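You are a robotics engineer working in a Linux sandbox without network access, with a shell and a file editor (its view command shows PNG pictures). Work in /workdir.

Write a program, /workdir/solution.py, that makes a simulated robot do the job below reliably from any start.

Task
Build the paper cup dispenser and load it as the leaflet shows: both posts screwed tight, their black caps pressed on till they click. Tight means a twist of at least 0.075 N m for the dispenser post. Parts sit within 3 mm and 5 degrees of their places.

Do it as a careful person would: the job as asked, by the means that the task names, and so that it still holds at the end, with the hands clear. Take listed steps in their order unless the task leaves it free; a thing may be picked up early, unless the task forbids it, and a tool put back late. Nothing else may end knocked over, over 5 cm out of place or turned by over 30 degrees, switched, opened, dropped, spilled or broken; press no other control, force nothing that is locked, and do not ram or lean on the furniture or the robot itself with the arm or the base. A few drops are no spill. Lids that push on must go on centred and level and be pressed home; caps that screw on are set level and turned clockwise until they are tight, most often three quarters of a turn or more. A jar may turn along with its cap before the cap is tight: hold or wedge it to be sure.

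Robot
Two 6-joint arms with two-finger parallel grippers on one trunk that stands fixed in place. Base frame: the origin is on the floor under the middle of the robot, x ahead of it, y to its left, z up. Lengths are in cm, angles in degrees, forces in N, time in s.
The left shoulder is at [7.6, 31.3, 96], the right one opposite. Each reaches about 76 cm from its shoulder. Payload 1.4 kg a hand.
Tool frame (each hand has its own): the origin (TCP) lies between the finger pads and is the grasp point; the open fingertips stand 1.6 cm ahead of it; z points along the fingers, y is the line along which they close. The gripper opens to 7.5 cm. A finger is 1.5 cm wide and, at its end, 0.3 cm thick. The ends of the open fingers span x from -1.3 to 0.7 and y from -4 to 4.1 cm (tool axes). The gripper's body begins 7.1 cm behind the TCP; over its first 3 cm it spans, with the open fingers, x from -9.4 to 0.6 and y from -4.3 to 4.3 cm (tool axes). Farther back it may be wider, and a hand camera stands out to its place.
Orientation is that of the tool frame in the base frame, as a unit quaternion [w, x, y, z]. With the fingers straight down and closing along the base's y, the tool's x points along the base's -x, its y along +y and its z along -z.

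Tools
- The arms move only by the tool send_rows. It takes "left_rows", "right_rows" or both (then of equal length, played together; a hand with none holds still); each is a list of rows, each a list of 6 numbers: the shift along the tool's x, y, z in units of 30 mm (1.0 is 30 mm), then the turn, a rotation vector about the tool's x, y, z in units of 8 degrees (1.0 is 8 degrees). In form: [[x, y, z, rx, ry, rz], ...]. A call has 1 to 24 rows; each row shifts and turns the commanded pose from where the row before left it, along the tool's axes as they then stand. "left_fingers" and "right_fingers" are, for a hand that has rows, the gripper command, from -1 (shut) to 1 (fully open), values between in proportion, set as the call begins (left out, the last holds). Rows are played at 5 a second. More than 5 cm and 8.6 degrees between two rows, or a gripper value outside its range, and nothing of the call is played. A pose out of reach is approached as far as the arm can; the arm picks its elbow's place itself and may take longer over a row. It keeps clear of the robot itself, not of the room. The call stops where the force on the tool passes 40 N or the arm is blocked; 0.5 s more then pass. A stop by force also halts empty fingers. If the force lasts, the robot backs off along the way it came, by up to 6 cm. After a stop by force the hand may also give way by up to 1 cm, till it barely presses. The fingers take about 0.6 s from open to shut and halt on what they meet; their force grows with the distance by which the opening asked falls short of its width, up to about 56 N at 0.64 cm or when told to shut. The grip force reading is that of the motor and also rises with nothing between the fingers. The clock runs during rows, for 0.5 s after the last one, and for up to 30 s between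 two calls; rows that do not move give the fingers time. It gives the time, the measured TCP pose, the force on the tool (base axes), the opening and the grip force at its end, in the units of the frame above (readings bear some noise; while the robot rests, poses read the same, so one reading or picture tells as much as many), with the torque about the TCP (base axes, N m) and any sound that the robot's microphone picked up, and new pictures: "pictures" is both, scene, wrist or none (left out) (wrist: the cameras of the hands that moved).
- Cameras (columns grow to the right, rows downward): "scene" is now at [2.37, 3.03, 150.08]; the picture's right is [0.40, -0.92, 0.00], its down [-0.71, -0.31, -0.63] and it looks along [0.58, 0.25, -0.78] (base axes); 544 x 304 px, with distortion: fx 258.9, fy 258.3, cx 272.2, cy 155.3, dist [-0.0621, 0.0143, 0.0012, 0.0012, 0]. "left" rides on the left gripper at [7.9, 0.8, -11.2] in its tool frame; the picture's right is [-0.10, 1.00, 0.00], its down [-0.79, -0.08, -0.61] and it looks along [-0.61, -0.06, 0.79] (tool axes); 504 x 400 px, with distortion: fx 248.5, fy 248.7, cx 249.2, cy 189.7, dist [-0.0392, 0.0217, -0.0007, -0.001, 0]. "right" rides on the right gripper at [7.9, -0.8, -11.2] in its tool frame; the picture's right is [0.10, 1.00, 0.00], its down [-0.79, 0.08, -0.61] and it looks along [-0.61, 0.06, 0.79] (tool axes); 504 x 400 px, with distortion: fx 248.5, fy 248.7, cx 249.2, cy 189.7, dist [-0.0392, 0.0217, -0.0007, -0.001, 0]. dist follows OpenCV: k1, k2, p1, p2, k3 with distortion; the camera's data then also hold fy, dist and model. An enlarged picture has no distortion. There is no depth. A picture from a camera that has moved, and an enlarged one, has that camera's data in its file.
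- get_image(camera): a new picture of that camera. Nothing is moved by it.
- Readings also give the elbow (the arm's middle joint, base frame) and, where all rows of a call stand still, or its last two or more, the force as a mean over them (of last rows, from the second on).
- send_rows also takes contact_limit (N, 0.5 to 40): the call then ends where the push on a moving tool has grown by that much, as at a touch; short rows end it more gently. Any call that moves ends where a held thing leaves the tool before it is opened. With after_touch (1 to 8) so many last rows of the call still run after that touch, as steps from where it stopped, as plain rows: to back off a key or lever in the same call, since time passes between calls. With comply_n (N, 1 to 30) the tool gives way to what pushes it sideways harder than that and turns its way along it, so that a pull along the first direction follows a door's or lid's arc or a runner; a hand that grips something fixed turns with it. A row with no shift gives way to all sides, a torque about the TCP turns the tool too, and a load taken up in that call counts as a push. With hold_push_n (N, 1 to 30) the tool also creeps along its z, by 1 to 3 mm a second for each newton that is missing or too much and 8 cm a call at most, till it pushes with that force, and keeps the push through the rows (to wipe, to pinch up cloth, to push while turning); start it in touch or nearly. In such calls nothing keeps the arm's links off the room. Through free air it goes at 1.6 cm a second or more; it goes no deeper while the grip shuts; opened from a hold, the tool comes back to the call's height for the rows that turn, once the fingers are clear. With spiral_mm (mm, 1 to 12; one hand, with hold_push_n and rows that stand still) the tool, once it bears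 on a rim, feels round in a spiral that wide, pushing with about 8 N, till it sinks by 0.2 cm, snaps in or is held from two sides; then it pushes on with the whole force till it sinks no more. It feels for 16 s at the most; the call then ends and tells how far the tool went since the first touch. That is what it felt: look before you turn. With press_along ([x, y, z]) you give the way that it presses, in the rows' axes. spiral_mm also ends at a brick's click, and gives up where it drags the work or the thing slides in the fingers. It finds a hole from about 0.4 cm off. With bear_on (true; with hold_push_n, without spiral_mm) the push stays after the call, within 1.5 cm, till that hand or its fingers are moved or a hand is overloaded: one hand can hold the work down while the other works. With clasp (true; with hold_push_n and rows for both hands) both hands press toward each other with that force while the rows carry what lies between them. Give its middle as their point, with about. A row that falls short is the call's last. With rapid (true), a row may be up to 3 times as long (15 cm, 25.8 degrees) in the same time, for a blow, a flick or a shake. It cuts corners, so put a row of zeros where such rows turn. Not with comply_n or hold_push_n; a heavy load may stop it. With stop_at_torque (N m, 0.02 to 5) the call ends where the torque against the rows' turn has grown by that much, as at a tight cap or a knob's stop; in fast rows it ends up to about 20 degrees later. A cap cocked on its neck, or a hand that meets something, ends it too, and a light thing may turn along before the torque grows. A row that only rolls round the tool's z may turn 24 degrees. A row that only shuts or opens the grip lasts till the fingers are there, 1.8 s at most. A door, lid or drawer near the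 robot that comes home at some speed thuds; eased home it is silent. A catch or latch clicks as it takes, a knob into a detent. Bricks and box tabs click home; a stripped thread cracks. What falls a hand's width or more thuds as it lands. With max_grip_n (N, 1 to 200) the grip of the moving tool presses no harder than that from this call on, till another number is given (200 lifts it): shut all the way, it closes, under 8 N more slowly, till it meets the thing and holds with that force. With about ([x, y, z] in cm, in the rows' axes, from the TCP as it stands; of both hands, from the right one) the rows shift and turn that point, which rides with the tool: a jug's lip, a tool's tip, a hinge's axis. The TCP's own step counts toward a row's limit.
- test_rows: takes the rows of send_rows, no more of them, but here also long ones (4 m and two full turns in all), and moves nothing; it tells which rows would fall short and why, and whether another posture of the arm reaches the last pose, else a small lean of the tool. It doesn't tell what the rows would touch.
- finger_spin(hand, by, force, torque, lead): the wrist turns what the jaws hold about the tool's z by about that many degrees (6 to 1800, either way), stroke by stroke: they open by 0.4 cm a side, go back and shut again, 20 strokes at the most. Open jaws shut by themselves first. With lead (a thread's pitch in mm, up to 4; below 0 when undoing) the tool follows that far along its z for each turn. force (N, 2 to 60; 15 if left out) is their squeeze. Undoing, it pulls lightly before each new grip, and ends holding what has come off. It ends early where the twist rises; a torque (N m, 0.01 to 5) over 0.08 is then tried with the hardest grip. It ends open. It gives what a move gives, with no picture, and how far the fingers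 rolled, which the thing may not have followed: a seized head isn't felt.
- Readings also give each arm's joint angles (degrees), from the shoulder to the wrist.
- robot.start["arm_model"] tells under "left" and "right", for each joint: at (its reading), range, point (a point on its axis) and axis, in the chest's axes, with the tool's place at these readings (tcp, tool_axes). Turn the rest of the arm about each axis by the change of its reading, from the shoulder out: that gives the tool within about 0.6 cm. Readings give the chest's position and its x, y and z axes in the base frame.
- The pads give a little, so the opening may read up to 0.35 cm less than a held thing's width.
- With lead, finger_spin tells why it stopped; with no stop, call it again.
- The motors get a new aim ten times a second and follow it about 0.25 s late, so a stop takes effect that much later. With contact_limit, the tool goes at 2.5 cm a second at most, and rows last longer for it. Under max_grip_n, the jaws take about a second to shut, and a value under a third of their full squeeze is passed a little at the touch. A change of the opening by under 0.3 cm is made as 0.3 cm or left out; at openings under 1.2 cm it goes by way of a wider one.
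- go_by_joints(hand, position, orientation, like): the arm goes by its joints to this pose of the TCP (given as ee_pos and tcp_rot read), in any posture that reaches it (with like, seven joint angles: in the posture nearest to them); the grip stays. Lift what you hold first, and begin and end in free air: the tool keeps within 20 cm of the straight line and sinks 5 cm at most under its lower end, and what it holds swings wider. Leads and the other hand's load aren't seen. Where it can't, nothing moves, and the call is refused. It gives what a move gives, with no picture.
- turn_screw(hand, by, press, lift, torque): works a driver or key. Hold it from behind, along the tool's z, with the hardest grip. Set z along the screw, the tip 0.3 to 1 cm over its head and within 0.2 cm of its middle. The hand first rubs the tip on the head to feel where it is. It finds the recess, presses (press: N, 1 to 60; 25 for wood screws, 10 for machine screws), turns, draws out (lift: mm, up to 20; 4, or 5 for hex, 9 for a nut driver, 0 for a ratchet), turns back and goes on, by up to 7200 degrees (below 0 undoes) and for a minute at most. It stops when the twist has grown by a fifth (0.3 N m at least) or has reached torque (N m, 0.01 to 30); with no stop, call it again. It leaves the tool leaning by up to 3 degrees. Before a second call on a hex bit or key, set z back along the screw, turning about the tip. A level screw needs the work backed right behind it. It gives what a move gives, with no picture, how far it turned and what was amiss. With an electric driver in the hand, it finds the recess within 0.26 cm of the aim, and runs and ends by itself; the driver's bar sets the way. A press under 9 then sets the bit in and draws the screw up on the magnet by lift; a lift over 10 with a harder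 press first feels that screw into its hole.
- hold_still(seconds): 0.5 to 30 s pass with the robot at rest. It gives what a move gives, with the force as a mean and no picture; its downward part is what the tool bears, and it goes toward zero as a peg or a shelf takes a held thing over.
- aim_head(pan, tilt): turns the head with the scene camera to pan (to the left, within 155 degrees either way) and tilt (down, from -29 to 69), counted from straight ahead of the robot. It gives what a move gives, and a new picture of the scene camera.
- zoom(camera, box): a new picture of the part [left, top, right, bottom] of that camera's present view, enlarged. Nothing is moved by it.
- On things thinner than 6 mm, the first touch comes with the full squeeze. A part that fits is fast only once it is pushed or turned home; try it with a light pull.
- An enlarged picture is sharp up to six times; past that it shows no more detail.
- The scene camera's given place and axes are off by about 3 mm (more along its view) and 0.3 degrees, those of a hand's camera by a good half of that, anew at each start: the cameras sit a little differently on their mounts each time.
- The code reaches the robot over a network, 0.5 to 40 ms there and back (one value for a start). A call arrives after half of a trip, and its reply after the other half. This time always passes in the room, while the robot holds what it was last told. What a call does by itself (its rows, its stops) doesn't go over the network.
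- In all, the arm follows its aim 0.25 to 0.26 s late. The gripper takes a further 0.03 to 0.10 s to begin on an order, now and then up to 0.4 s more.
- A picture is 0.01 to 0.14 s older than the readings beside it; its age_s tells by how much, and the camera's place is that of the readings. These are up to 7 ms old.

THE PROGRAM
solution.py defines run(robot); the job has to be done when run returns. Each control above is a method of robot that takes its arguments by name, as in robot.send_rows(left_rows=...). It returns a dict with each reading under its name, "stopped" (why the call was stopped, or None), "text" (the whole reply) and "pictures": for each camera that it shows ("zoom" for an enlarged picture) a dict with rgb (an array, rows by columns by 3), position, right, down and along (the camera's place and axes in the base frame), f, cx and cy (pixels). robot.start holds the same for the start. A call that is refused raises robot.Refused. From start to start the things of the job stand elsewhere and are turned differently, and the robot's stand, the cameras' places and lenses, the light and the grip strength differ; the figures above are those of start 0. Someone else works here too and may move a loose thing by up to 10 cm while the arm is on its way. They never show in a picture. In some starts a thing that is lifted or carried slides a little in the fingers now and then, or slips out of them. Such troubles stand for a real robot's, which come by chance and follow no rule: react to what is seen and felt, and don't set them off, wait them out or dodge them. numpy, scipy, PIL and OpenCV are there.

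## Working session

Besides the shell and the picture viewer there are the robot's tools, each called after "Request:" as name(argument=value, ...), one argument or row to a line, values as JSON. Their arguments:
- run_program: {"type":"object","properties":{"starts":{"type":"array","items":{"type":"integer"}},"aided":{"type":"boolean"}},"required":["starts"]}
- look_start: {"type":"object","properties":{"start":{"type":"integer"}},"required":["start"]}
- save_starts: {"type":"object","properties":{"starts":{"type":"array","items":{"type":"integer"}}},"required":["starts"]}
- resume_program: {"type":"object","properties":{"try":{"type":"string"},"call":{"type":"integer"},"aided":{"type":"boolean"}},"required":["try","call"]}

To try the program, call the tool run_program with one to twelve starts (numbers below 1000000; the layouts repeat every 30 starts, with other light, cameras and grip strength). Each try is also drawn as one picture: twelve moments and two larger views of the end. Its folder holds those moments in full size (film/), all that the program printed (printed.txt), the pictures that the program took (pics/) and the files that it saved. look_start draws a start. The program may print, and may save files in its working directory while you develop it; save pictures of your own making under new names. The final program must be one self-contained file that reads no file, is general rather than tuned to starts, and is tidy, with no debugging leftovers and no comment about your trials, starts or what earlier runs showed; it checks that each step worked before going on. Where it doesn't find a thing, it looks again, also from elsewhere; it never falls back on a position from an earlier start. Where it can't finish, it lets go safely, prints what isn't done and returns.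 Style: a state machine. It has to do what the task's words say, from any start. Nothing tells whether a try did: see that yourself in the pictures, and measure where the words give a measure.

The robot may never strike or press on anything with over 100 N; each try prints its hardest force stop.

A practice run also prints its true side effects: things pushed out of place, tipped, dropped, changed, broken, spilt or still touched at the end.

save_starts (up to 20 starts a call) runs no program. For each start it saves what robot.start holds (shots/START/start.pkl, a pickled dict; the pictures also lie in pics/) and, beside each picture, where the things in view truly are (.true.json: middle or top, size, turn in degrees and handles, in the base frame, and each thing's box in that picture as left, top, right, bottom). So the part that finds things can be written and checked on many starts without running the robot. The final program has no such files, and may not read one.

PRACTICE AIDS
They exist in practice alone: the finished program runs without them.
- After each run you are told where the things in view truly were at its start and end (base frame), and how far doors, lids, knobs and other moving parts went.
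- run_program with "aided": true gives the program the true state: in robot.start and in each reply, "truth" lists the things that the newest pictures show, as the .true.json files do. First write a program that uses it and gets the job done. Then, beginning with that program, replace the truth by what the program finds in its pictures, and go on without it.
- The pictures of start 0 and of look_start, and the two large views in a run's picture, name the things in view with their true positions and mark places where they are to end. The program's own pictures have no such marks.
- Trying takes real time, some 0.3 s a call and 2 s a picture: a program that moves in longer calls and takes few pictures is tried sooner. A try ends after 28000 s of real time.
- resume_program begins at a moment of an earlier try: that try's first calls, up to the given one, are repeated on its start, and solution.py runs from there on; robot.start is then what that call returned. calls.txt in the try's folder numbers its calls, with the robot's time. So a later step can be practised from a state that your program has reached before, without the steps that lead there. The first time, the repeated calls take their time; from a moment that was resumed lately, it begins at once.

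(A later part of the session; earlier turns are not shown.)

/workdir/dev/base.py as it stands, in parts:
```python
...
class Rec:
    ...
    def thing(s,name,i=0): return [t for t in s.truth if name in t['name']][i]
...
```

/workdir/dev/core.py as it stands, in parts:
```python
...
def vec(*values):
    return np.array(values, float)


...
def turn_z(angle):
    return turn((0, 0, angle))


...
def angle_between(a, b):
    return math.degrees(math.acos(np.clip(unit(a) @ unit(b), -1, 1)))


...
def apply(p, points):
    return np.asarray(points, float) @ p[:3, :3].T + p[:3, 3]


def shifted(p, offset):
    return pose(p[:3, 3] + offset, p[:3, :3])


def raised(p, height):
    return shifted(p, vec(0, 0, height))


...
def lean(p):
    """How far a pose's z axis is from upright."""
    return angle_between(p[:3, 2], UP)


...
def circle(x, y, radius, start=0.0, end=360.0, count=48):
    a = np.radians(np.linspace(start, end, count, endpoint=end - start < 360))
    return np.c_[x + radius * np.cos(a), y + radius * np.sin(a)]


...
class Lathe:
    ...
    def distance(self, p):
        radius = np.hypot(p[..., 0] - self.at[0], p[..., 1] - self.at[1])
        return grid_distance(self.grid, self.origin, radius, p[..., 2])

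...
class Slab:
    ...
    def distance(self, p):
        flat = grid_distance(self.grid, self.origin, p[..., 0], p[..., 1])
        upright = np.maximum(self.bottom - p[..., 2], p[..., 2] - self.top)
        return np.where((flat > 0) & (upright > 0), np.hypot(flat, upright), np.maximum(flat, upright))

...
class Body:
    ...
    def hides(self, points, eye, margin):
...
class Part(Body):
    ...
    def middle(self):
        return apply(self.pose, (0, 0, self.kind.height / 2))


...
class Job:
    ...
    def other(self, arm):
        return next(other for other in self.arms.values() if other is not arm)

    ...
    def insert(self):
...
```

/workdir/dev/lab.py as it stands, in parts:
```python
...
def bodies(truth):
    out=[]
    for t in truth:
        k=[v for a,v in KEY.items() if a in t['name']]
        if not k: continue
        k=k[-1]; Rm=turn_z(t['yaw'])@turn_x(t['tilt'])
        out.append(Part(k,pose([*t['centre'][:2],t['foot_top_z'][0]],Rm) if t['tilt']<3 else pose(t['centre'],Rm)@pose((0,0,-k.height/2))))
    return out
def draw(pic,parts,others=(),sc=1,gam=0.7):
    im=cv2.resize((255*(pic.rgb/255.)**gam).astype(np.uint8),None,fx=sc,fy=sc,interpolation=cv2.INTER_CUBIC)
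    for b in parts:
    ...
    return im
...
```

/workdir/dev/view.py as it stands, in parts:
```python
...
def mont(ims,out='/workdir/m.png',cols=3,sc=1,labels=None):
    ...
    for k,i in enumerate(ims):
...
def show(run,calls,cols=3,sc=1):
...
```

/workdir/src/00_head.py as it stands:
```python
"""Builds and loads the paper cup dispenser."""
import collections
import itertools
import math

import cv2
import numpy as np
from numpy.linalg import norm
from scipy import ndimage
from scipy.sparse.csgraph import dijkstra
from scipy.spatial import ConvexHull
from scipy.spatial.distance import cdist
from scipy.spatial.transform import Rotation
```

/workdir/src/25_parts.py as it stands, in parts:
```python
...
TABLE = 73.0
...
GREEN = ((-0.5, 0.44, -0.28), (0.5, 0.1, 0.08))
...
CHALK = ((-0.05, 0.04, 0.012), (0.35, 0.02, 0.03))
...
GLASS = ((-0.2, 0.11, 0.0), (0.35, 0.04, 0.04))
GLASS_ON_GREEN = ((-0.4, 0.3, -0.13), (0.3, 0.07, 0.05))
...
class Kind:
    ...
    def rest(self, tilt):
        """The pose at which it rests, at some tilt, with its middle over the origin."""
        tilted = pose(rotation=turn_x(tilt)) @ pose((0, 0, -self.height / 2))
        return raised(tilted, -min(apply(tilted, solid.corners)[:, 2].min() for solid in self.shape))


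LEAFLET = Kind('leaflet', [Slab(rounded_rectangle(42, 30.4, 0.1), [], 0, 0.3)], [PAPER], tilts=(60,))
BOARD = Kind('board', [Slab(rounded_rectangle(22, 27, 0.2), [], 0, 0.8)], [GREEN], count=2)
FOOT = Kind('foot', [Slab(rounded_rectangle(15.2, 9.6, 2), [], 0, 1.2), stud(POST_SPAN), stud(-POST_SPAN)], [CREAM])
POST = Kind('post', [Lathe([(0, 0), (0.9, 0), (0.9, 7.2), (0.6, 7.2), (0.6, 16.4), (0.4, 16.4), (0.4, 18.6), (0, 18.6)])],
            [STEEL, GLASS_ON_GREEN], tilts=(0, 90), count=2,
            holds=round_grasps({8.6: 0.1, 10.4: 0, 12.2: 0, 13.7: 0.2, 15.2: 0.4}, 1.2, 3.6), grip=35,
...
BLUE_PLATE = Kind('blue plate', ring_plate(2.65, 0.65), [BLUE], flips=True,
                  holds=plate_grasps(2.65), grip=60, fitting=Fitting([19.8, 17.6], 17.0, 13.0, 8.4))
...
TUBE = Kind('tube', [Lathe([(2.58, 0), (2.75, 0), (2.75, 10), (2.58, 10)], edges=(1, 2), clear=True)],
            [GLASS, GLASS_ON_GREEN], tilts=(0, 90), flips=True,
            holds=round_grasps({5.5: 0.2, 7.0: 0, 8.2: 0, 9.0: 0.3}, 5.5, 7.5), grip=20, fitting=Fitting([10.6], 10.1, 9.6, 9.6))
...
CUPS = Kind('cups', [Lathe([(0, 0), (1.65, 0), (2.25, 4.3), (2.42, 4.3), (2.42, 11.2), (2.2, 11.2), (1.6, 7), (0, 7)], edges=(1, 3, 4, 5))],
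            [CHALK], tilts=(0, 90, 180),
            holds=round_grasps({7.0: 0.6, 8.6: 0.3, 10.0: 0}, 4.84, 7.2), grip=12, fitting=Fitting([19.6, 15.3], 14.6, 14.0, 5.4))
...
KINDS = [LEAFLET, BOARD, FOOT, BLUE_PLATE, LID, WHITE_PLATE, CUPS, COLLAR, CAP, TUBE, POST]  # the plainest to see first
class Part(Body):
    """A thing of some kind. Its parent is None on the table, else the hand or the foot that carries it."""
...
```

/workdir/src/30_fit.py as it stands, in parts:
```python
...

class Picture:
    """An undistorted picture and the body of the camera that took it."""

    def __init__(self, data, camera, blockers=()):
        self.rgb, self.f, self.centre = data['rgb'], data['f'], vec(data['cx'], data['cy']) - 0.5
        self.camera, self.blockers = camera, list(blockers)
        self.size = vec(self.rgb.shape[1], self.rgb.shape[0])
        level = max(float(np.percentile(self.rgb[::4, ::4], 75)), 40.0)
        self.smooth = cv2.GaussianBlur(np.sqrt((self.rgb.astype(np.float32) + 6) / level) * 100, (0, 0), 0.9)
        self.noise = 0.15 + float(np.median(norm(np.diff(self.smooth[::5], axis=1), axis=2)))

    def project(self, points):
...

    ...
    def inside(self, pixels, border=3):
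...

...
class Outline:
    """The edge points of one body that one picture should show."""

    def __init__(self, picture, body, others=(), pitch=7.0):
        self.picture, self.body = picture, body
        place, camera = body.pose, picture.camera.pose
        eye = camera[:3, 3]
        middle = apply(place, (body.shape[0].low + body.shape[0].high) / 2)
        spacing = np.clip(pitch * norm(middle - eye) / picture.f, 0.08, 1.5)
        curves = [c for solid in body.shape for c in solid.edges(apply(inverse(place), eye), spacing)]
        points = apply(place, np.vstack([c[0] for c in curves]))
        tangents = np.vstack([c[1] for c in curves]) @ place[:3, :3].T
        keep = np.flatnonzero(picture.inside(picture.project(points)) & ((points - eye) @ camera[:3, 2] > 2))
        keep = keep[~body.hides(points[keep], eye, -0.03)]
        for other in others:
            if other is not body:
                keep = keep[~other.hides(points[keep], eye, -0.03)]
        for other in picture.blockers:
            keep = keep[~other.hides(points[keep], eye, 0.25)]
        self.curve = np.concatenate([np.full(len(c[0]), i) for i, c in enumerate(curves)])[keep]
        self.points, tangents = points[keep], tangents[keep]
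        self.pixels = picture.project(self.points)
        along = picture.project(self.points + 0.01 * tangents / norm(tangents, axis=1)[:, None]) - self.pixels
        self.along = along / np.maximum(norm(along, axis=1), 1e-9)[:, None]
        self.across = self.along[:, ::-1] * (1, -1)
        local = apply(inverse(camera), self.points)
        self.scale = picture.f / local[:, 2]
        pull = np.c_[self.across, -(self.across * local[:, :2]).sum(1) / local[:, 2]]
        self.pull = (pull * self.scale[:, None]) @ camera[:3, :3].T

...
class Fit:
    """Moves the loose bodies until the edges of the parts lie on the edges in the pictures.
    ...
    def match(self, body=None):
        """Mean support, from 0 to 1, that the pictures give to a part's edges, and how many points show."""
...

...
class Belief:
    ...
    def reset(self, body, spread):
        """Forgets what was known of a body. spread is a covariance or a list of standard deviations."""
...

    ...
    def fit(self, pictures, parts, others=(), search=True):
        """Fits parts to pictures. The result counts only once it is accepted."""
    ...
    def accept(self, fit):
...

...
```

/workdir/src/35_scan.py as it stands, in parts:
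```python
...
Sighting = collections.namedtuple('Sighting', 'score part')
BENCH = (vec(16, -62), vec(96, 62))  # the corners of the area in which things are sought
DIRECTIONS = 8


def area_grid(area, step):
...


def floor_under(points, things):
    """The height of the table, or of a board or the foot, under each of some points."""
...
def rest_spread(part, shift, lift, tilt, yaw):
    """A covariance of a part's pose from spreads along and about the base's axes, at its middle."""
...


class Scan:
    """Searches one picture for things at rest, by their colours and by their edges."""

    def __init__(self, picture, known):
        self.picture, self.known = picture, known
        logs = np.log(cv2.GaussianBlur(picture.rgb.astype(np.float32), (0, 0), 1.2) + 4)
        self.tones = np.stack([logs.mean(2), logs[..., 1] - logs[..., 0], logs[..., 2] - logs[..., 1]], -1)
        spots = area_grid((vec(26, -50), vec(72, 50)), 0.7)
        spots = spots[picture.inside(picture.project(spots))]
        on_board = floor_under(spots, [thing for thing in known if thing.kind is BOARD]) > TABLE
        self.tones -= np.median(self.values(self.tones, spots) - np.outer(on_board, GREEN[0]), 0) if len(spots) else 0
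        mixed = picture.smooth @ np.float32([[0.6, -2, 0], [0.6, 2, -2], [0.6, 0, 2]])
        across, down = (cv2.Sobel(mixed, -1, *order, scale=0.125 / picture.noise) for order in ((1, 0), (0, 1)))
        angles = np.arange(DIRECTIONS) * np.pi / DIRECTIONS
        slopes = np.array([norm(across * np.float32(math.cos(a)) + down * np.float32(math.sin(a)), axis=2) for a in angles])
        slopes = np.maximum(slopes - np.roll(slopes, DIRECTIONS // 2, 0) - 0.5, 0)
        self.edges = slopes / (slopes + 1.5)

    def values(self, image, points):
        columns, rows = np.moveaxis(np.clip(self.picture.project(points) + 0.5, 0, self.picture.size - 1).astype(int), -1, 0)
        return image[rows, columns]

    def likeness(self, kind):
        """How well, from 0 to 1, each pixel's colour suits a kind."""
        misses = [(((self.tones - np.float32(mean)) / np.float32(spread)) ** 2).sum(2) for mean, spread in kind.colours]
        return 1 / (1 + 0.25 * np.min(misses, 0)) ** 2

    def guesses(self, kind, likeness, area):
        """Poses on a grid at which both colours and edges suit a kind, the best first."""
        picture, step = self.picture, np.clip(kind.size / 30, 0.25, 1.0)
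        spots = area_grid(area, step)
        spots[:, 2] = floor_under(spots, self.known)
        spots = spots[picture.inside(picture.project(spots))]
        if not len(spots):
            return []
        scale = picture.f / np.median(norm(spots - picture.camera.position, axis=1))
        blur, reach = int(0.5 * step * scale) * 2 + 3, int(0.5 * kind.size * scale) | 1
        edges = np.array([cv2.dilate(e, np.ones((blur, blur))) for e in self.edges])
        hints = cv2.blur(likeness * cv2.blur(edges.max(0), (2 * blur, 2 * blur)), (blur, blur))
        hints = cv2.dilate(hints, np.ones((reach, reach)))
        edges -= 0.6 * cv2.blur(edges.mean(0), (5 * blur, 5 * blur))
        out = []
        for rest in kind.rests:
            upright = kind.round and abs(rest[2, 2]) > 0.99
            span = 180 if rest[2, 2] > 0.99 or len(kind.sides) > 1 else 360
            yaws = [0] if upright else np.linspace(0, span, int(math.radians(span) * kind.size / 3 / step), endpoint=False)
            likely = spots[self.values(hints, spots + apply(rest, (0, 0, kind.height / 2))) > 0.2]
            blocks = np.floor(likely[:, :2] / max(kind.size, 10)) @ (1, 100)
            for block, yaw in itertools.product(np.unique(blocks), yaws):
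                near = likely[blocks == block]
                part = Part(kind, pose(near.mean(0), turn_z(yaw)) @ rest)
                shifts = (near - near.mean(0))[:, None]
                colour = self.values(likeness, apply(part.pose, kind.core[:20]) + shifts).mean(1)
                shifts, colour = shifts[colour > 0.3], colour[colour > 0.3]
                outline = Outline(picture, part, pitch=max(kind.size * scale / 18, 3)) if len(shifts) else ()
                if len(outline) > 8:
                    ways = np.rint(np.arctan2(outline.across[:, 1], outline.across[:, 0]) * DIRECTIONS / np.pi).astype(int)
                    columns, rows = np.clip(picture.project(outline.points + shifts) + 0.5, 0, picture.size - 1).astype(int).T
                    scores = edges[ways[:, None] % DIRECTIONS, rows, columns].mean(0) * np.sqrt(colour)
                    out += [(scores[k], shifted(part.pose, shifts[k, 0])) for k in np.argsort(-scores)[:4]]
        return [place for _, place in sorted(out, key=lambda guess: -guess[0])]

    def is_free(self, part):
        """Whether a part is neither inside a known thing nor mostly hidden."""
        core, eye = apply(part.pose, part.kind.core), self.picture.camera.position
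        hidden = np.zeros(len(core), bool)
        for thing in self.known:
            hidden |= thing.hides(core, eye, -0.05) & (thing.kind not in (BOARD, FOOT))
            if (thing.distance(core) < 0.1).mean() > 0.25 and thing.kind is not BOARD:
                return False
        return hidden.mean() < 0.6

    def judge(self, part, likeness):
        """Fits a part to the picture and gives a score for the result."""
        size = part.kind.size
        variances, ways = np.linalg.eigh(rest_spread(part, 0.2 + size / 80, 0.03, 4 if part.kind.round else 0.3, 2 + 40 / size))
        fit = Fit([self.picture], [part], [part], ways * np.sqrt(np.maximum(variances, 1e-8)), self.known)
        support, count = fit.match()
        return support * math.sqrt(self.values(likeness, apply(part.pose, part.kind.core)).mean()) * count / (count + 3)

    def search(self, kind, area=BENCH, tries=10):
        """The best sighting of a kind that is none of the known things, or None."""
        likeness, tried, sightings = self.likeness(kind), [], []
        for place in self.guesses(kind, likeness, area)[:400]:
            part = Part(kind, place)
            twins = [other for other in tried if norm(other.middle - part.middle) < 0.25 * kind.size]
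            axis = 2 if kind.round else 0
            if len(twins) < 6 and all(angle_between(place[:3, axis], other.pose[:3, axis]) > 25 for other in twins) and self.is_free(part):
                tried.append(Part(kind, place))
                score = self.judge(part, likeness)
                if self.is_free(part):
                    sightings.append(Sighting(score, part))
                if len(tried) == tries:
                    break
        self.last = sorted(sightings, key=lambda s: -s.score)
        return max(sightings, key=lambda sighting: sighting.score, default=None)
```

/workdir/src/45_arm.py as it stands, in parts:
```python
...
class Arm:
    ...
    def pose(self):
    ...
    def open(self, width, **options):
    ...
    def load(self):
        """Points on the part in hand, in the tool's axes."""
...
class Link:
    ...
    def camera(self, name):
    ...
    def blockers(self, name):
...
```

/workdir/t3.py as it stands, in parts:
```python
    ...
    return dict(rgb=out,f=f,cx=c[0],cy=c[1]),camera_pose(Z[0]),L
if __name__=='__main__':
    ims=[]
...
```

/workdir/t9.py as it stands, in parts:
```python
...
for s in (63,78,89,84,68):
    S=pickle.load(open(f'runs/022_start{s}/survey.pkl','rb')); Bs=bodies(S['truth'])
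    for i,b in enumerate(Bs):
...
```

View /workdir/m.png

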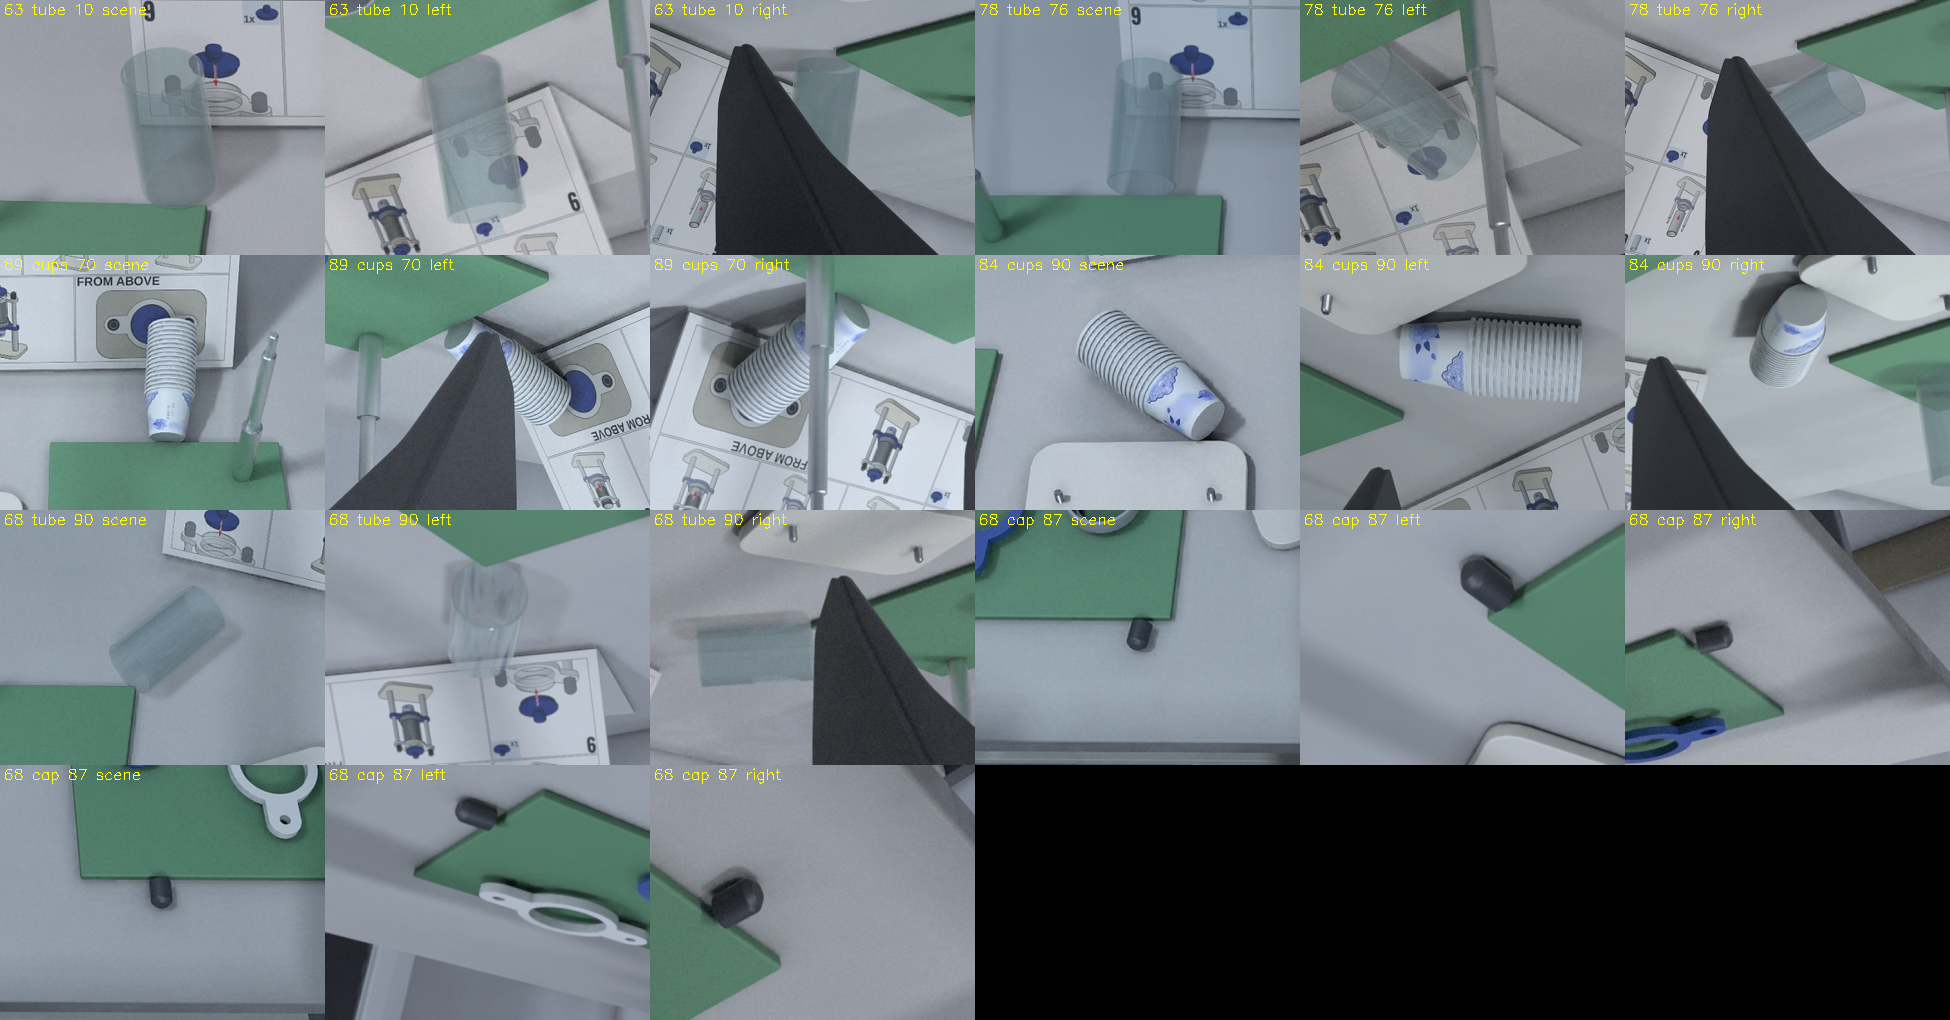

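```bash
cd /workdir && python - <<'E'
s=open('src/35_scan.py').read()
head=s[:s.index('class Scan:')]
new=head+'''class Scan:
    """The colours and the edges of one picture, made ready for a search."""

    def __init__(self, picture, known):
        self.picture, self.known = picture, known
        logs = np.log(cv2.GaussianBlur(picture.rgb.astype(np.float32), (0, 0), 1.2) + 4)
        self.tones = np.stack([logs.mean(2), logs[..., 1] - logs[..., 0], logs[..., 2] - logs[..., 1]], -1)
        spots = area_grid((vec(28, -45), vec(70, 45)), 1.5)
        spots = spots[self.shows(spots, [])]
        on_board = floor_under(spots, [thing for thing in known if thing.kind is BOARD]) > TABLE
        self.tones -= np.median(self.values(self.tones, spots) - np.outer(on_board, GREEN[0]), 0) if len(spots) else 0

    @functools.cached_property
    def edges(self):
        """Edge strength, from 0 to 1, in each of some directions."""
        across, down = (cv2.Sobel(self.picture.smooth, -1, *order, scale=0.125 / self.picture.noise) for order in ((1, 0), (0, 1)))
        angles = np.arange(DIRECTIONS) * np.pi / DIRECTIONS
        slopes = np.array([norm(across * np.float32(math.cos(a)) + down * np.float32(math.sin(a)), axis=2) for a in angles])
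        slopes = np.maximum(slopes - np.roll(slopes, DIRECTIONS // 2, 0) - 0.5, 0)
        return slopes / (slopes + 1.5)

    def shows(self, points, screens):
        out = self.picture.inside(self.picture.project(points))
        for body in self.picture.blockers + screens:
            out[out] = ~body.hides(points[out], self.picture.camera.position, 0)
        return out

    def values(self, image, points):
        columns, rows = np.moveaxis(np.clip(self.picture.project(points) + 0.5, 0, self.picture.size - 1).astype(int), -1, 0)
        return image[rows, columns]

    def colour(self, part):
        """How well the colour suits a part, at each of its inner points that show."""
        core = apply(part.pose, part.kind.core)
        screens = [thing for thing in self.known if thing is not part and thing.kind not in (BOARD, FOOT, LEAFLET)]
        return likeness(self.values(self.tones, core[self.shows(core, screens)]), part.kind)

    def guesses(self, kind):
        """Poses on a grid at which both colours and edges suit a kind, the best first."""
        picture, step, colours = self.picture, np.clip(kind.size / 30, 0.25, 1.0), likeness(self.tones, kind)
        spots = area_grid(BENCH, step)
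        spots[:, 2] = floor_under(spots, self.known)
        spots = spots[picture.inside(picture.project(spots))]
        if not len(spots):
            return []
        scale = picture.f / np.median(norm(spots - picture.camera.position, axis=1))
        blur, reach = int(0.5 * step * scale) * 2 + 3, int(0.5 * kind.size * scale) | 1
        edges = np.array([cv2.dilate(e, np.ones((blur, blur))) for e in self.edges])
        hints = cv2.blur(colours * cv2.blur(edges.max(0), (2 * blur, 2 * blur)), (blur, blur))
        hints = cv2.dilate(hints, np.ones((reach, reach)))
        edges -= 0.6 * cv2.blur(edges.mean(0), (5 * blur, 5 * blur))
        out = []
        for rest in kind.rests:
            likely = spots[self.values(hints, spots + apply(rest, (0, 0, kind.height / 2))) > 0.2]
            blocks = np.floor(likely[:, :2] / max(kind.size, 10)) @ (1, 100)
            for block, yaw in itertools.product(np.unique(blocks), kind.yaws(rest, 3 * step)):
                near = likely[blocks == block]
                part = Part(kind, pose(near.mean(0), turn_z(yaw)) @ rest)
                shifts = (near - near.mean(0))[:, None]
                colour = self.values(colours, apply(part.pose, kind.core[:20]) + shifts).mean(1)
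                shifts, colour = shifts[colour > 0.3], colour[colour > 0.3]
                outline = Outline(picture, part, pitch=max(kind.size * scale / 18, 3), screened=False) if len(shifts) else ()
                if len(outline) > 8:
                    ways = np.rint(np.arctan2(outline.across[:, 1], outline.across[:, 0]) * DIRECTIONS / np.pi).astype(int)
                    columns, rows = np.clip(picture.project(outline.points + shifts) + 0.5, 0, picture.size - 1).astype(int).T
                    scores = edges[ways[:, None] % DIRECTIONS, rows, columns].mean(0) * np.sqrt(colour)
                    out += [(scores[k], shifted(part.pose, shifts[k, 0])) for k in np.argsort(-scores)[:4]]
        return [place for _, place in sorted(out, key=lambda guess: -guess[0])]


def likeness(tones, kind):
    """How well, from 0 to 1, some colours suit a kind."""
    misses = [(((tones - np.float32(mean)) / np.float32(spread)) ** 2).sum(-1) for mean, spread in kind.colours]
    return 1 / (1 + 0.25 * np.min(misses, 0)) ** 2


def fit_at_rest(pictures, part, known):
    """Fits one part to some pictures whose cameras are taken as known."""
    kind = part.kind
    tilt = 7 if kind.round else 3 if kind.grasps else 0.3
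    variances, ways = np.linalg.eigh(rest_spread(part, 0.25 + kind.size / 60, 0.45 if kind.grasps else 0.03, tilt, 3 + 40 / kind.size))
    return Fit(pictures, [part], [part], ways * np.sqrt(np.maximum(variances, 1e-8)), known)


class Search:
    """Looks for things at rest in some pictures that were taken at one moment."""

    def __init__(self, pictures, known):
        self.pictures, self.known = pictures, known
        self.scans = [Scan(picture, known) for picture in pictures]

    def is_free(self, part):
        """Whether a part is inside no known thing."""
        core = apply(part.pose, part.kind.core)
        return all((thing.distance(core) < 0.1).mean() < 0.25 for thing in self.known if thing.kind is not BOARD)

    def colour(self, part):
        """How well the colours suit a part. One that shows in few pictures counts less."""
        values = np.concatenate([scan.colour(part) for scan in self.scans])
        return values.sum() / max(len(values), 0.55 * len(self.scans) * len(part.kind.core))

    def judge(self, part):
        """Fits a part to the pictures and gives a score for the result."""
        support, count = fit_at_rest(self.pictures, part, self.known).match()
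        return support * math.sqrt(self.colour(part)) * count / (count + 3)

    def candidates(self, scan, kind, count):
        """The best guesses from one picture that differ from each other and that the other pictures allow."""
        out, axis = [], 2 if kind.round else 0
        for place in scan.guesses(kind)[:600]:
            part = Part(kind, place)
            twins = [other for other in out if norm(other.middle - part.middle) < 0.25 * kind.size]
            fresh = len(twins) < 4 and all(angle_between(place[:3, axis], other.pose[:3, axis]) > 25 for other in twins)
            if fresh and self.is_free(part) and self.colour(part) > 0.2:
                out.append(part)
                if len(out) == count:
                    break
        return out

    def find(self, kind):
        """The best sighting of a kind that is none of the known things, or None."""
        sightings = [Sighting(0, None)]
        for scan in self.scans:
            for part in self.candidates(scan, kind, 10):
                sightings.append(Sighting(self.judge(part) * self.is_free(part), part))
            best = max(sightings, key=lambda sighting: sighting.score)
            if best.score > SURE:
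                break
        self.last = sorted(sightings, key=lambda s: -s.score)
        return best
'''
new=new.replace("DIRECTIONS = 8\n","DIRECTIONS = 8\nSURE = 0.0\n")
open('src/35_scan.py','w').write(new)
s=open('src/00_head.py').read().replace("import itertools","import functools\nimport itertools"); open('src/00_head.py','w').write(s)
s=open('src/30_fit.py').read()
s=s.replace("def __init__(self, picture, body, others=(), pitch=7.0):","def __init__(self, picture, body, others=(), pitch=7.0, screened=True):")
s=s.replace("for other in picture.blockers:","for other in picture.blockers if screened else ():")
s=s.replace("""        self.smooth = cv2.GaussianBlur(np.sqrt((self.rgb.astype(np.float32) + 6) / level) * 100, (0, 0), 0.9)
""","""        self.smooth = cv2.GaussianBlur(np.sqrt((self.rgb.astype(np.float32) + 6) / level) * 100 @ CHANNELS, (0, 0), 0.9)
""")
s=s.replace("\n\nclass Picture:","\nCHANNELS = np.float32([[0.58, -1.8, -1.0], [0.58, 1.8, -1.0], [0.58, 0, 2.0]])  # brightness and two hues, which bear less noise\n\n\nclass Picture:")
open('src/30_fit.py','w').write(s)
s=open('src/25_parts.py').read()
s=s.replace('''        return raised(tilted, -min(apply(tilted, solid.corners)[:, 2].min() for solid in self.shape))
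''','''        return raised(tilted, -min(apply(tilted, solid.corners)[:, 2].min() for solid in self.shape))

    def yaws(self, rest, step):
        """Turns about the upright that make a rest look different, so far apart that its ends move by a step."""
        level = abs(rest[2, 2]) > 0.99
        span = 180 if level or (abs(rest[2, 2]) < 0.01 and len(self.sides) > 1) else 360
        return [0] if level and self.round else np.linspace(0, span, int(math.radians(span) * self.size / step), endpoint=False)
''')
s=s.replace("[GLASS, GLASS_ON_GREEN], tilts=(0, 90), flips=True","[GLASS, GLASS_ON_GREEN], tilts=(0, 74, 90), flips=True").replace("[CHALK], tilts=(0, 90, 180)","[CHALK], tilts=(0, 72, 90, 180)")
open('src/25_parts.py','w').write(s)
E
cat > t6.py <<'E'
import sys; sys.path.insert(0,'dev')
from lab import *
def survey(s):
    S=pickle.load(open(f'runs/022_start{s}/survey.pkl','rb')); link=S['link']
    return S,link,lambda n,k:Picture(S['pics'][n,k][0],link.camera(n),link.blockers(n))
def note(k,r,se,B,t0):
    tb=min([b for b in B if b.kind is k] or [r.part],key=lambda b:norm(b.middle-r.part.middle)); ax=2 if k.round else 0
    an=abs(lean(tb.pose)-lean(r.part.pose)); an=min(an,abs(180-lean(tb.pose)-lean(r.part.pose))) if len(k.sides)>1 else an; d=norm(tb.middle-r.part.middle)
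    return '%s%s %.2f d%.1f%s %.0fs'%('**' if d>0.6 or an>8 else '',k.name[:5],r.score,d,' a%.0f'%an if an>4 else '',time.time()-t0)
if __name__=='__main__':
  for s in map(int,sys.argv[1:]):
    S,link,P=survey(s); B=bodies(S['truth']); known=[]; out=[]; T0=time.time(); bel=link.belief
    pics=[P(n,'pano') for n in('scene','left','right')]
    for k in KINDS:
        se=Search([P('scene','all')] if k is LEAFLET else pics[:1] if k in(BOARD,FOOT) else pics,known) if k in(LEAFLET,BOARD,FOOT,BLUE_PLATE) else se
        for n in range(k.count+(k not in(LEAFLET,BOARD,FOOT))):
            t0=time.time(); r=se.find(k)
            if n==k.count: out[-1]+=' /%.2f'%r.score; continue
            if not r.part: out.append('**'+k.name+' NONE'); continue
            known.append(r.part); bel.reset(r.part,rest_spread(r.part,0.6,0.4 if k.grasps else 0.02,3 if k.grasps else 0.1,2 if not k.round or lean(r.part.pose)>30 else 0))
            if k is FOOT:
                for m in('scene','left','right'): bel.accept(bel.fit([P(m,'all')],known[1:]))
                bel.accept(bel.fit(pics,known[1:]))
            elif k.grasps: bel.accept(bel.fit(pics,[r.part],known,search=False))
            out.append(note(k,r,se,B,t0))
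    print(s,'%.0fs'%(time.time()-T0),'|'.join(out),flush=True); cv2.imwrite(f'/tmp/f{s}.png',draw(pics[0],known)[:600,150:1250,::-1])
    link.robot=None; pickle.dump((link,[(t.name,t.pose) for t in known]),open(f'/tmp/k{s}.pkl','wb'))
E
export OMP_NUM_THREADS=1 OPENBLAS_NUM_THREADS=1; python -c "import sys; sys.path.insert(0,'dev'); import lab"; (python t6.py 62 64 78 > /tmp/a.txt 2>&1 & python t6.py 63 68 89 > /tmp/b.txt 2>&1; wait); cat /tmp/a.txt /tmp/b.txt
```

```text
62 97s leafl 0.70 d0.0 8s|**board 0.68 d49.8 1s|board 0.65 d0.5 1s|foot 0.63 d0.5 1s|blue  0.59 d0.4 1s /0.10|lid 0.50 d0.4 2s /0.18|white 0.63 d0.4 7s /0.24|cups 0.39 d0.3 9s /0.14|colla 0.54 d0.4 1s /0.17|cap 0.45 d0.4 3s|cap 0.42 d0.5 3s /0.31|tube 0.27 d0.3 4s /0.18|post 0.41 d0.3 9s|post 0.32 d0.3 8s /0.15
64 90s leafl 0.64 d0.0 9s|board 0.62 d0.4 1s|**board 0.60 d1.2 1s|**foot 0.58 d0.7 1s|**blue  0.29 d0.9 1s /0.09|**lid 0.49 d0.8 2s /0.20|**white 0.59 d0.9 8s /0.35|**cups 0.48 d0.7 10s /0.30|**colla 0.57 d1.1 1s /0.11|**cap 0.49 d0.9 2s|**cap 0.36 d1.1 2s /0.38|**tube 0.28 d0.9 3s /0.12|**post 0.40 d0.8 7s|**post 0.33 d0.9 7s /0.18
78 98s leafl 0.54 d0.0 8s|board 0.67 d0.1 1s|**board 0.67 d1.1 1s|foot 0.62 d0.1 2s|**blue  0.29 d0.6 1s /0.22|lid 0.43 d0.1 2s /0.20|white 0.50 d0.3 7s /0.18|cups 0.38 d0.3 8s /0.06|**colla 0.58 d0.7 1s /0.13|**cap 0.37 d1.0 2s|cap 0.38 d0.2 2s /0.30|tube 0.31 d0.6 4s /0.19|post 0.36 d0.4 8s|**post 0.21 d18.6 a85 8s /0.14
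63 95s leafl 0.56 d0.0 8s|board 0.63 d0.5 1s|board 0.61 d0.5 1s|foot 0.66 d0.4 2s|blue  0.58 d0.4 1s /0.09|lid 0.50 d0.4 2s /0.18|white 0.63 d0.3 7s /0.12|cups 0.42 d0.5 9s /0.11|colla 0.53 d0.4 1s /0.13|cap 0.46 d0.4 2s|**cap 0.34 d31.5 2s /0.38|tube 0.32 d0.6 4s /0.21|post 0.41 d0.4 8s|post 0.32 d0.5 8s /0.18
68 101s leafl 0.65 d0.0 9s|board 0.60 d0.3 1s|board 0.57 d0.4 1s|foot 0.56 d0.4 2s|blue  0.59 d0.2 1s /0.10|**lid 0.48 d0.6 3s /0.17|**white 0.61 d0.7 8s /0.24|**cups 0.44 d0.6 11s /0.14|colla 0.53 d0.4 1s /0.10|cap 0.42 d0.3 2s|**cap 0.41 d0.6 2s /0.35|tube 0.26 d0.3 4s /0.17|post 0.35 d0.2 8s|**post 0.32 d0.7 9s /0.12
89 92s leafl 0.68 d0.0 8s|board 0.65 d0.4 1s|**board 0.63 d0.9 1s|foot 0.64 d0.3 1s|blue  0.51 d0.5 1s /0.18|lid 0.50 d0.5 2s /0.11|**white 0.62 d0.7 7s /0.27|**cups 0.22 d6.1 a20 9s /0.24|colla 0.49 d0.4 1s /0.14|cap 0.36 d0.4 2s|**cap 0.32 d0.6 a9 2s /0.30|tube 0.28 d0.6 3s /0.15|post 0.41 d0.6 8s|**post 0.32 d0.6 9s /0.16
```

```bash
cd /workdir && cat > t7.py <<'E'
from t6 import *
KD={k.name:k for k in KINDS}
def state(s):
    S,_,_=survey(s); link,ks=pickle.load(open(f'/tmp/k{s}.pkl','rb'))
    return S,link,(lambda n,k:Picture(S['pics'][n,k][0],link.camera(n),link.blockers(n))),[Part(KD[n],T) for n,T in ks]
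def crop(p,part,known,r=None,size=200):
    u=p.project(part.middle); r=r or part.kind.size*0.75*p.f/norm(part.middle-p.camera.position); sc=size/2/r
    M=np.array([[sc,0,size/2-sc*u[0]],[0,sc,size/2-sc*u[1]]]); im=cv2.warpAffine((255*(p.rgb/255.)**0.7).astype(np.uint8),M,(size,size),flags=cv2.INTER_CUBIC)
    for v in Outline(p,part,known,pitch=max(5/sc,2)).pixels: cv2.circle(im,tuple(np.rint(M@np.r_[v,1]).astype(int).tolist()),0,(255,40,40),-1)
    return im
if __name__=='__main__':
  ims=[];lab=[]
  for a in sys.argv[1:]:
    s,name,n=a.split(':'); S,link,P,known=state(int(s)); k=KD[name.replace('_',' ')]; pics=[P(c,'pano') for c in('scene','left','right')]
    i=[j for j,t in enumerate(known) if t.kind is k]; known=known[:i[0]+int(n)]
    se=Search(pics,known); se.find(k); print(a,[(b.middle.round(1).tolist()) for b in bodies(S['truth']) if b.kind is k])
    for r in se.last[:3]:
        print('  %.2f col %.2f'%(r.score,se.colour(r.part)),r.part.middle,'lean %.0f'%lean(r.part.pose))
        ims+=[crop(p,r.part,known) for p in pics]; lab+=['%s %.2f'%(a,r.score),'','']
  mont(ims,cols=9,labels=lab)
E
export OMP_NUM_THREADS=1; python t7.py 63:cap:1 64:cap:2 64:blue_plate:0 78:post:1 89:cups:0
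```

```text
63:cap:1 [[39.1, 17.0, 74.8], [39.9, -9.9, 73.8]]
  0.32 col 0.39 [ 23.13 -36.5   74.02] lean 91
  0.32 col 0.34 [23.58 39.61 73.85] lean 90
  0.32 col 0.35 [39.46 17.08 74.98] lean 2
64:cap:2 [[40.8, 19.9, 74.8], [39.7, -4.0, 74.0]]
  0.38 col 0.43 [ 21.67 -33.08  73.93] lean 91
  0.33 col 0.44 [ 22.02 -33.06  73.6 ] lean 91
  0.26 col 0.44 [22.55 43.33 73.45] lean 93
64:blue_plate:0 [[44.8, 35.8, 75.0]]
  0.29 col 0.48 [44.64 36.75 74.83] lean 1
  0.28 col 0.46 [44.63 36.74 74.86] lean 1
  0.18 col 0.37 [44.89 36.96 74.43] lean 2
78:post:1 [[57.8, 28.5, 83.1], [57.3, -35.0, 83.1]]
  0.19 col 0.54 [71.24 20.1  73.72] lean 87
  0.14 col 0.37 [68.88 34.48 73.33] lean 97
  0.11 col 0.37 [95.96 19.13 75.88] lean 89
89:cups:0 [[66.9, -9.1, 76.5]]
  0.36 col 0.40 [66.83 -9.56 76.78] lean 70
  0.21 col 0.53 [66.95 -9.5  79.04] lean 176
  0.21 col 0.36 [72.74 -6.26 75.8 ] lean 91
```

View /workdir/m.png

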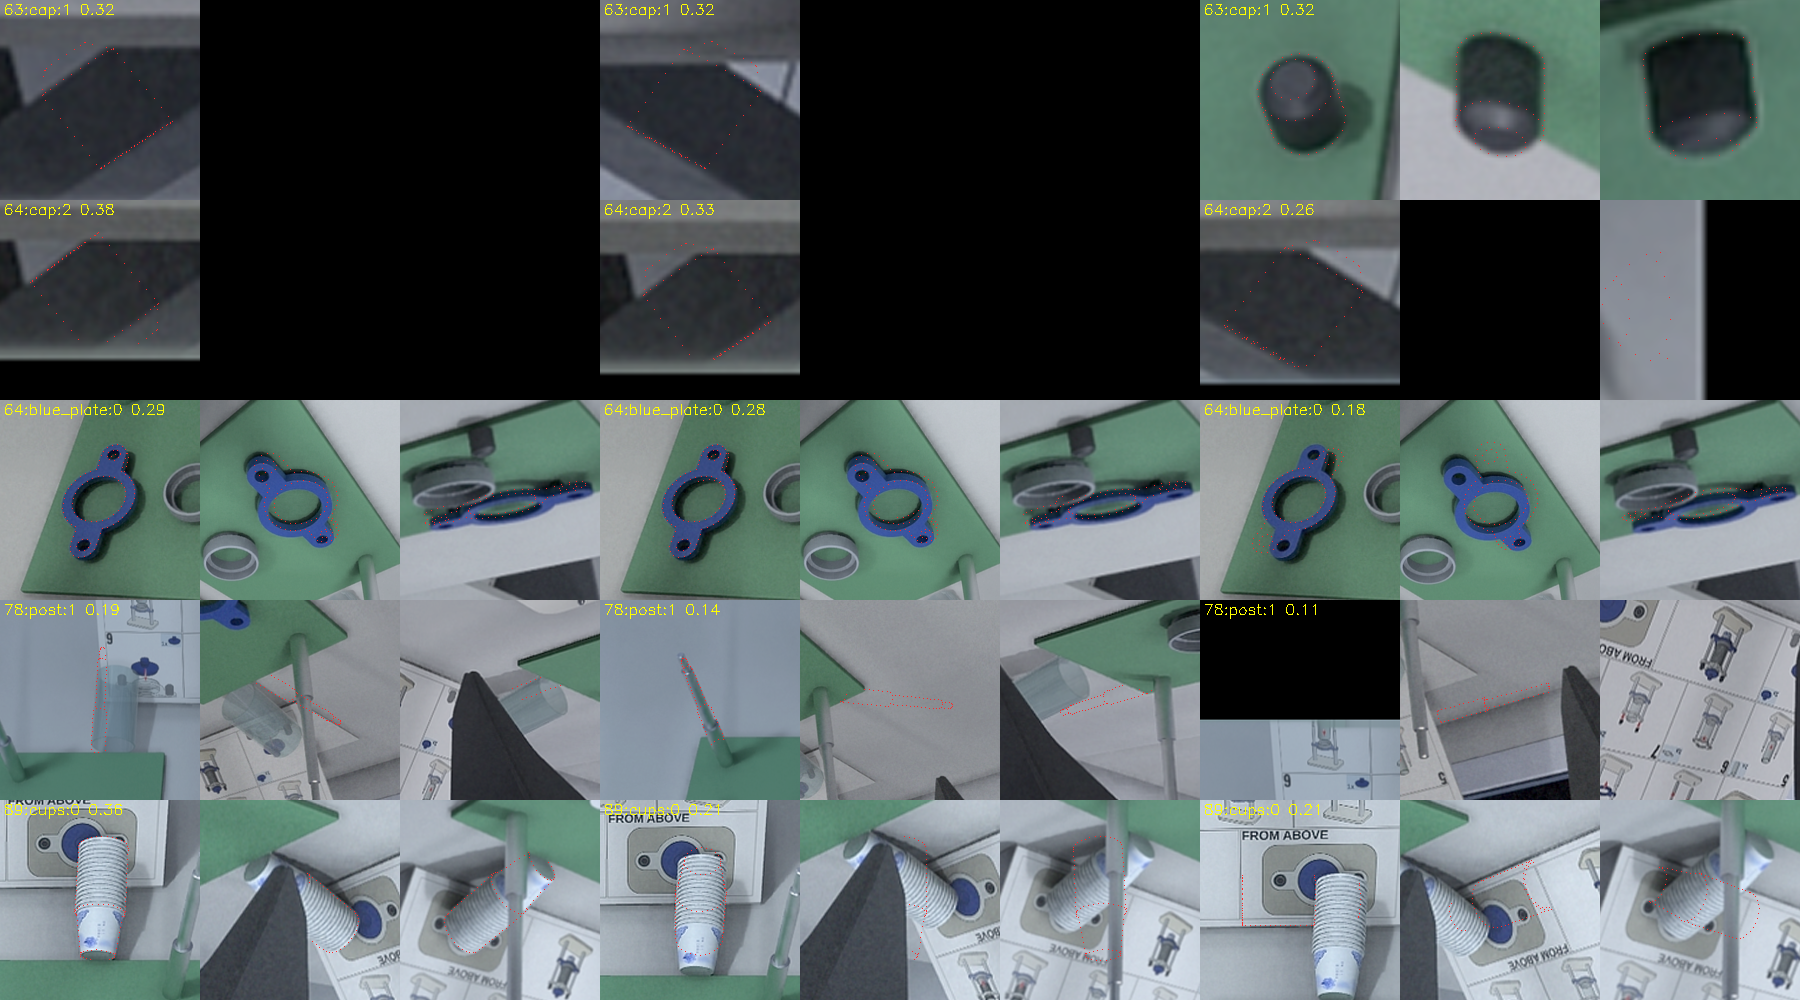

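```bash
cd /workdir && cat > t9.py <<'E'
from t7 import *
T=collections.defaultdict(list)
for s in (62,64,78,63,68,89):
    S,link,P,known=state(s); B=bodies(S['truth'])
    for c in('scene','left','right'):
        sc=Scan(P(c,'pano'),known)
        for t in known:
            if min([norm(b.middle-t.middle) for b in B if b.kind is t.kind] or [0])>1.3: continue
            core=apply(t.pose,t.kind.core); core=core[sc.shows(core,[o for o in known if o is not t and o.kind not in(BOARD,FOOT,LEAFLET)])]
            if len(core)>10: T[t.name,c!='scene'].append(sc.values(sc.tones,core))
for (n,h),v in sorted(T.items()):
    a=np.vstack(v); k=KD[n]; print('%-12s'%n,'hand ' if h else 'scene','like %.2f min %.2f'%(likeness(a,k).mean(),min(likeness(x,k).mean() for x in v)),*[np.percentile(a[:,j],(10,50,90)) for j in range(3)],k.colours[0])
E
python t9.py
```

```text
blue plate   scene like 0.83 min 0.79 [-0.93 -0.66 -0.59] [0.32 0.36 0.41] [0.66 0.73 0.77] ((-0.8, 0.42, 0.7), (0.5, 0.15, 0.25))
blue plate   hand  like 0.58 min 0.19 [-1.59 -0.78 -0.59] [0.28 0.44 0.58] [-0.    0.66  0.82] ((-0.8, 0.42, 0.7), (0.5, 0.15, 0.25))
board        scene like 0.87 min 0.77 [-0.74 -0.49 -0.39] [0.41 0.45 0.48] [-0.31 -0.29 -0.26] ((-0.5, 0.44, -0.28), (0.5, 0.1, 0.08))
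board        hand  like 0.82 min 0.72 [-0.84 -0.5  -0.36] [0.4  0.45 0.48] [-0.31 -0.29 -0.24] ((-0.5, 0.44, -0.28), (0.5, 0.1, 0.08))
cap          scene like 0.65 min 0.38 [-1.49 -1.15 -0.89] [0.02 0.04 0.13] [0.03 0.08 0.11] ((-1.3, 0.03, 0.04), (0.45, 0.08, 0.08))
cap          hand  like 0.62 min 0.23 [-1.91 -1.29 -0.84] [0.02 0.04 0.18] [-0.01  0.06  0.09] ((-1.3, 0.03, 0.04), (0.45, 0.08, 0.08))
collar       scene like 0.67 min 0.51 [-1.11 -0.58 -0.24] [0.05 0.08 0.14] [0.   0.05 0.08] ((-0.6, 0.08, 0.03), (0.35, 0.08, 0.07))
collar       hand  like 0.63 min 0.32 [-1.12 -0.67 -0.33] [0.06 0.09 0.16] [-0.04  0.04  0.08] ((-0.6, 0.08, 0.03), (0.35, 0.08, 0.07))
cups         scene like 0.69 min 0.65 [-0.3   0.02  0.16] [0.03 0.04 0.08] [0.01 0.02 0.06] ((-0.05, 0.04, 0.012), (0.35, 0.02, 0.03))
cups         hand  like 0.49 min 0.27 [-0.69 -0.18  0.07] [0.03 0.05 0.12] [-0.01  0.01  0.1 ] ((-0.05, 0.04, 0.012), (0.35, 0.02, 0.03))
foot         scene like 0.90 min 0.85 [0.16 0.29 0.35] [-0.02 -0.02 -0.01] [-0.04 -0.04 -0.03] ((0.25, -0.017, -0.04), (0.35, 0.02, 0.018))
foot         hand  like 0.86 min 0.77 [0.12 0.27 0.36] [-0.02 -0.02 -0.01] [-0.04 -0.04 -0.03] ((0.25, -0.017, -0.04), (0.35, 0.02, 0.018))
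leaflet      scene like 0.68 min 0.58 [-0.24  0.18  0.32] [-0.02 -0.01  0.03] [-0.02 -0.01  0.02] ((0.2, -0.015, -0.015), (0.3, 0.03, 0.03))
leaflet      hand  like 0.79 min 0.73 [-0.03  0.25  0.37] [-0.02 -0.01  0.  ] [-0.02 -0.01  0.  ] ((0.2, -0.015, -0.015), (0.3, 0.03, 0.03))
lid          scene like 0.81 min 0.70 [-1.11 -0.88 -0.75] [0.37 0.44 0.51] [0.76 0.81 0.85] ((-0.8, 0.42, 0.7), (0.5, 0.15, 0.25))
lid          hand  like 0.71 min 0.53 [-1.47 -0.87 -0.72] [0.29 0.4  0.57] [0.68 0.76 0.86] ((-0.8, 0.42, 0.7), (0.5, 0.15, 0.25))
post         scene like 0.34 min 0.25 [-0.8  -0.62 -0.3 ] [0.08 0.4  0.5 ] [-0.31 -0.24 -0.01] ((-0.4, 0.1, -0.04), (0.35, 0.12, 0.09))
post         hand  like 0.63 min 0.41 [-0.67 -0.41 -0.19] [0.02 0.12 0.37] [-0.21 -0.06  0.02] ((-0.4, 0.1, -0.04), (0.35, 0.12, 0.09))
tube         scene like 0.69 min 0.61 [-0.33 -0.23 -0.08] [0.05 0.11 0.15] [-0.01  0.    0.02] ((-0.2, 0.11, 0.0), (0.35, 0.04, 0.04))
tube         hand  like 0.60 min 0.31 [-0.34 -0.16  0.02] [0.04 0.1  0.15] [-0.01  0.    0.02] ((-0.2, 0.11, 0.0), (0.35, 0.04, 0.04))
white plate  scene like 0.77 min 0.67 [0.12 0.29 0.34] [-0.    0.01  0.02] [0.01 0.02 0.02] ((0.25, 0.01, 0.0), (0.2, 0.035, 0.03))
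white plate  hand  like 0.61 min 0.43 [-0.23  0.17  0.34] [0.   0.01 0.05] [-0.01  0.01  0.02] ((0.25, 0.01, 0.0), (0.2, 0.035, 0.03))
```

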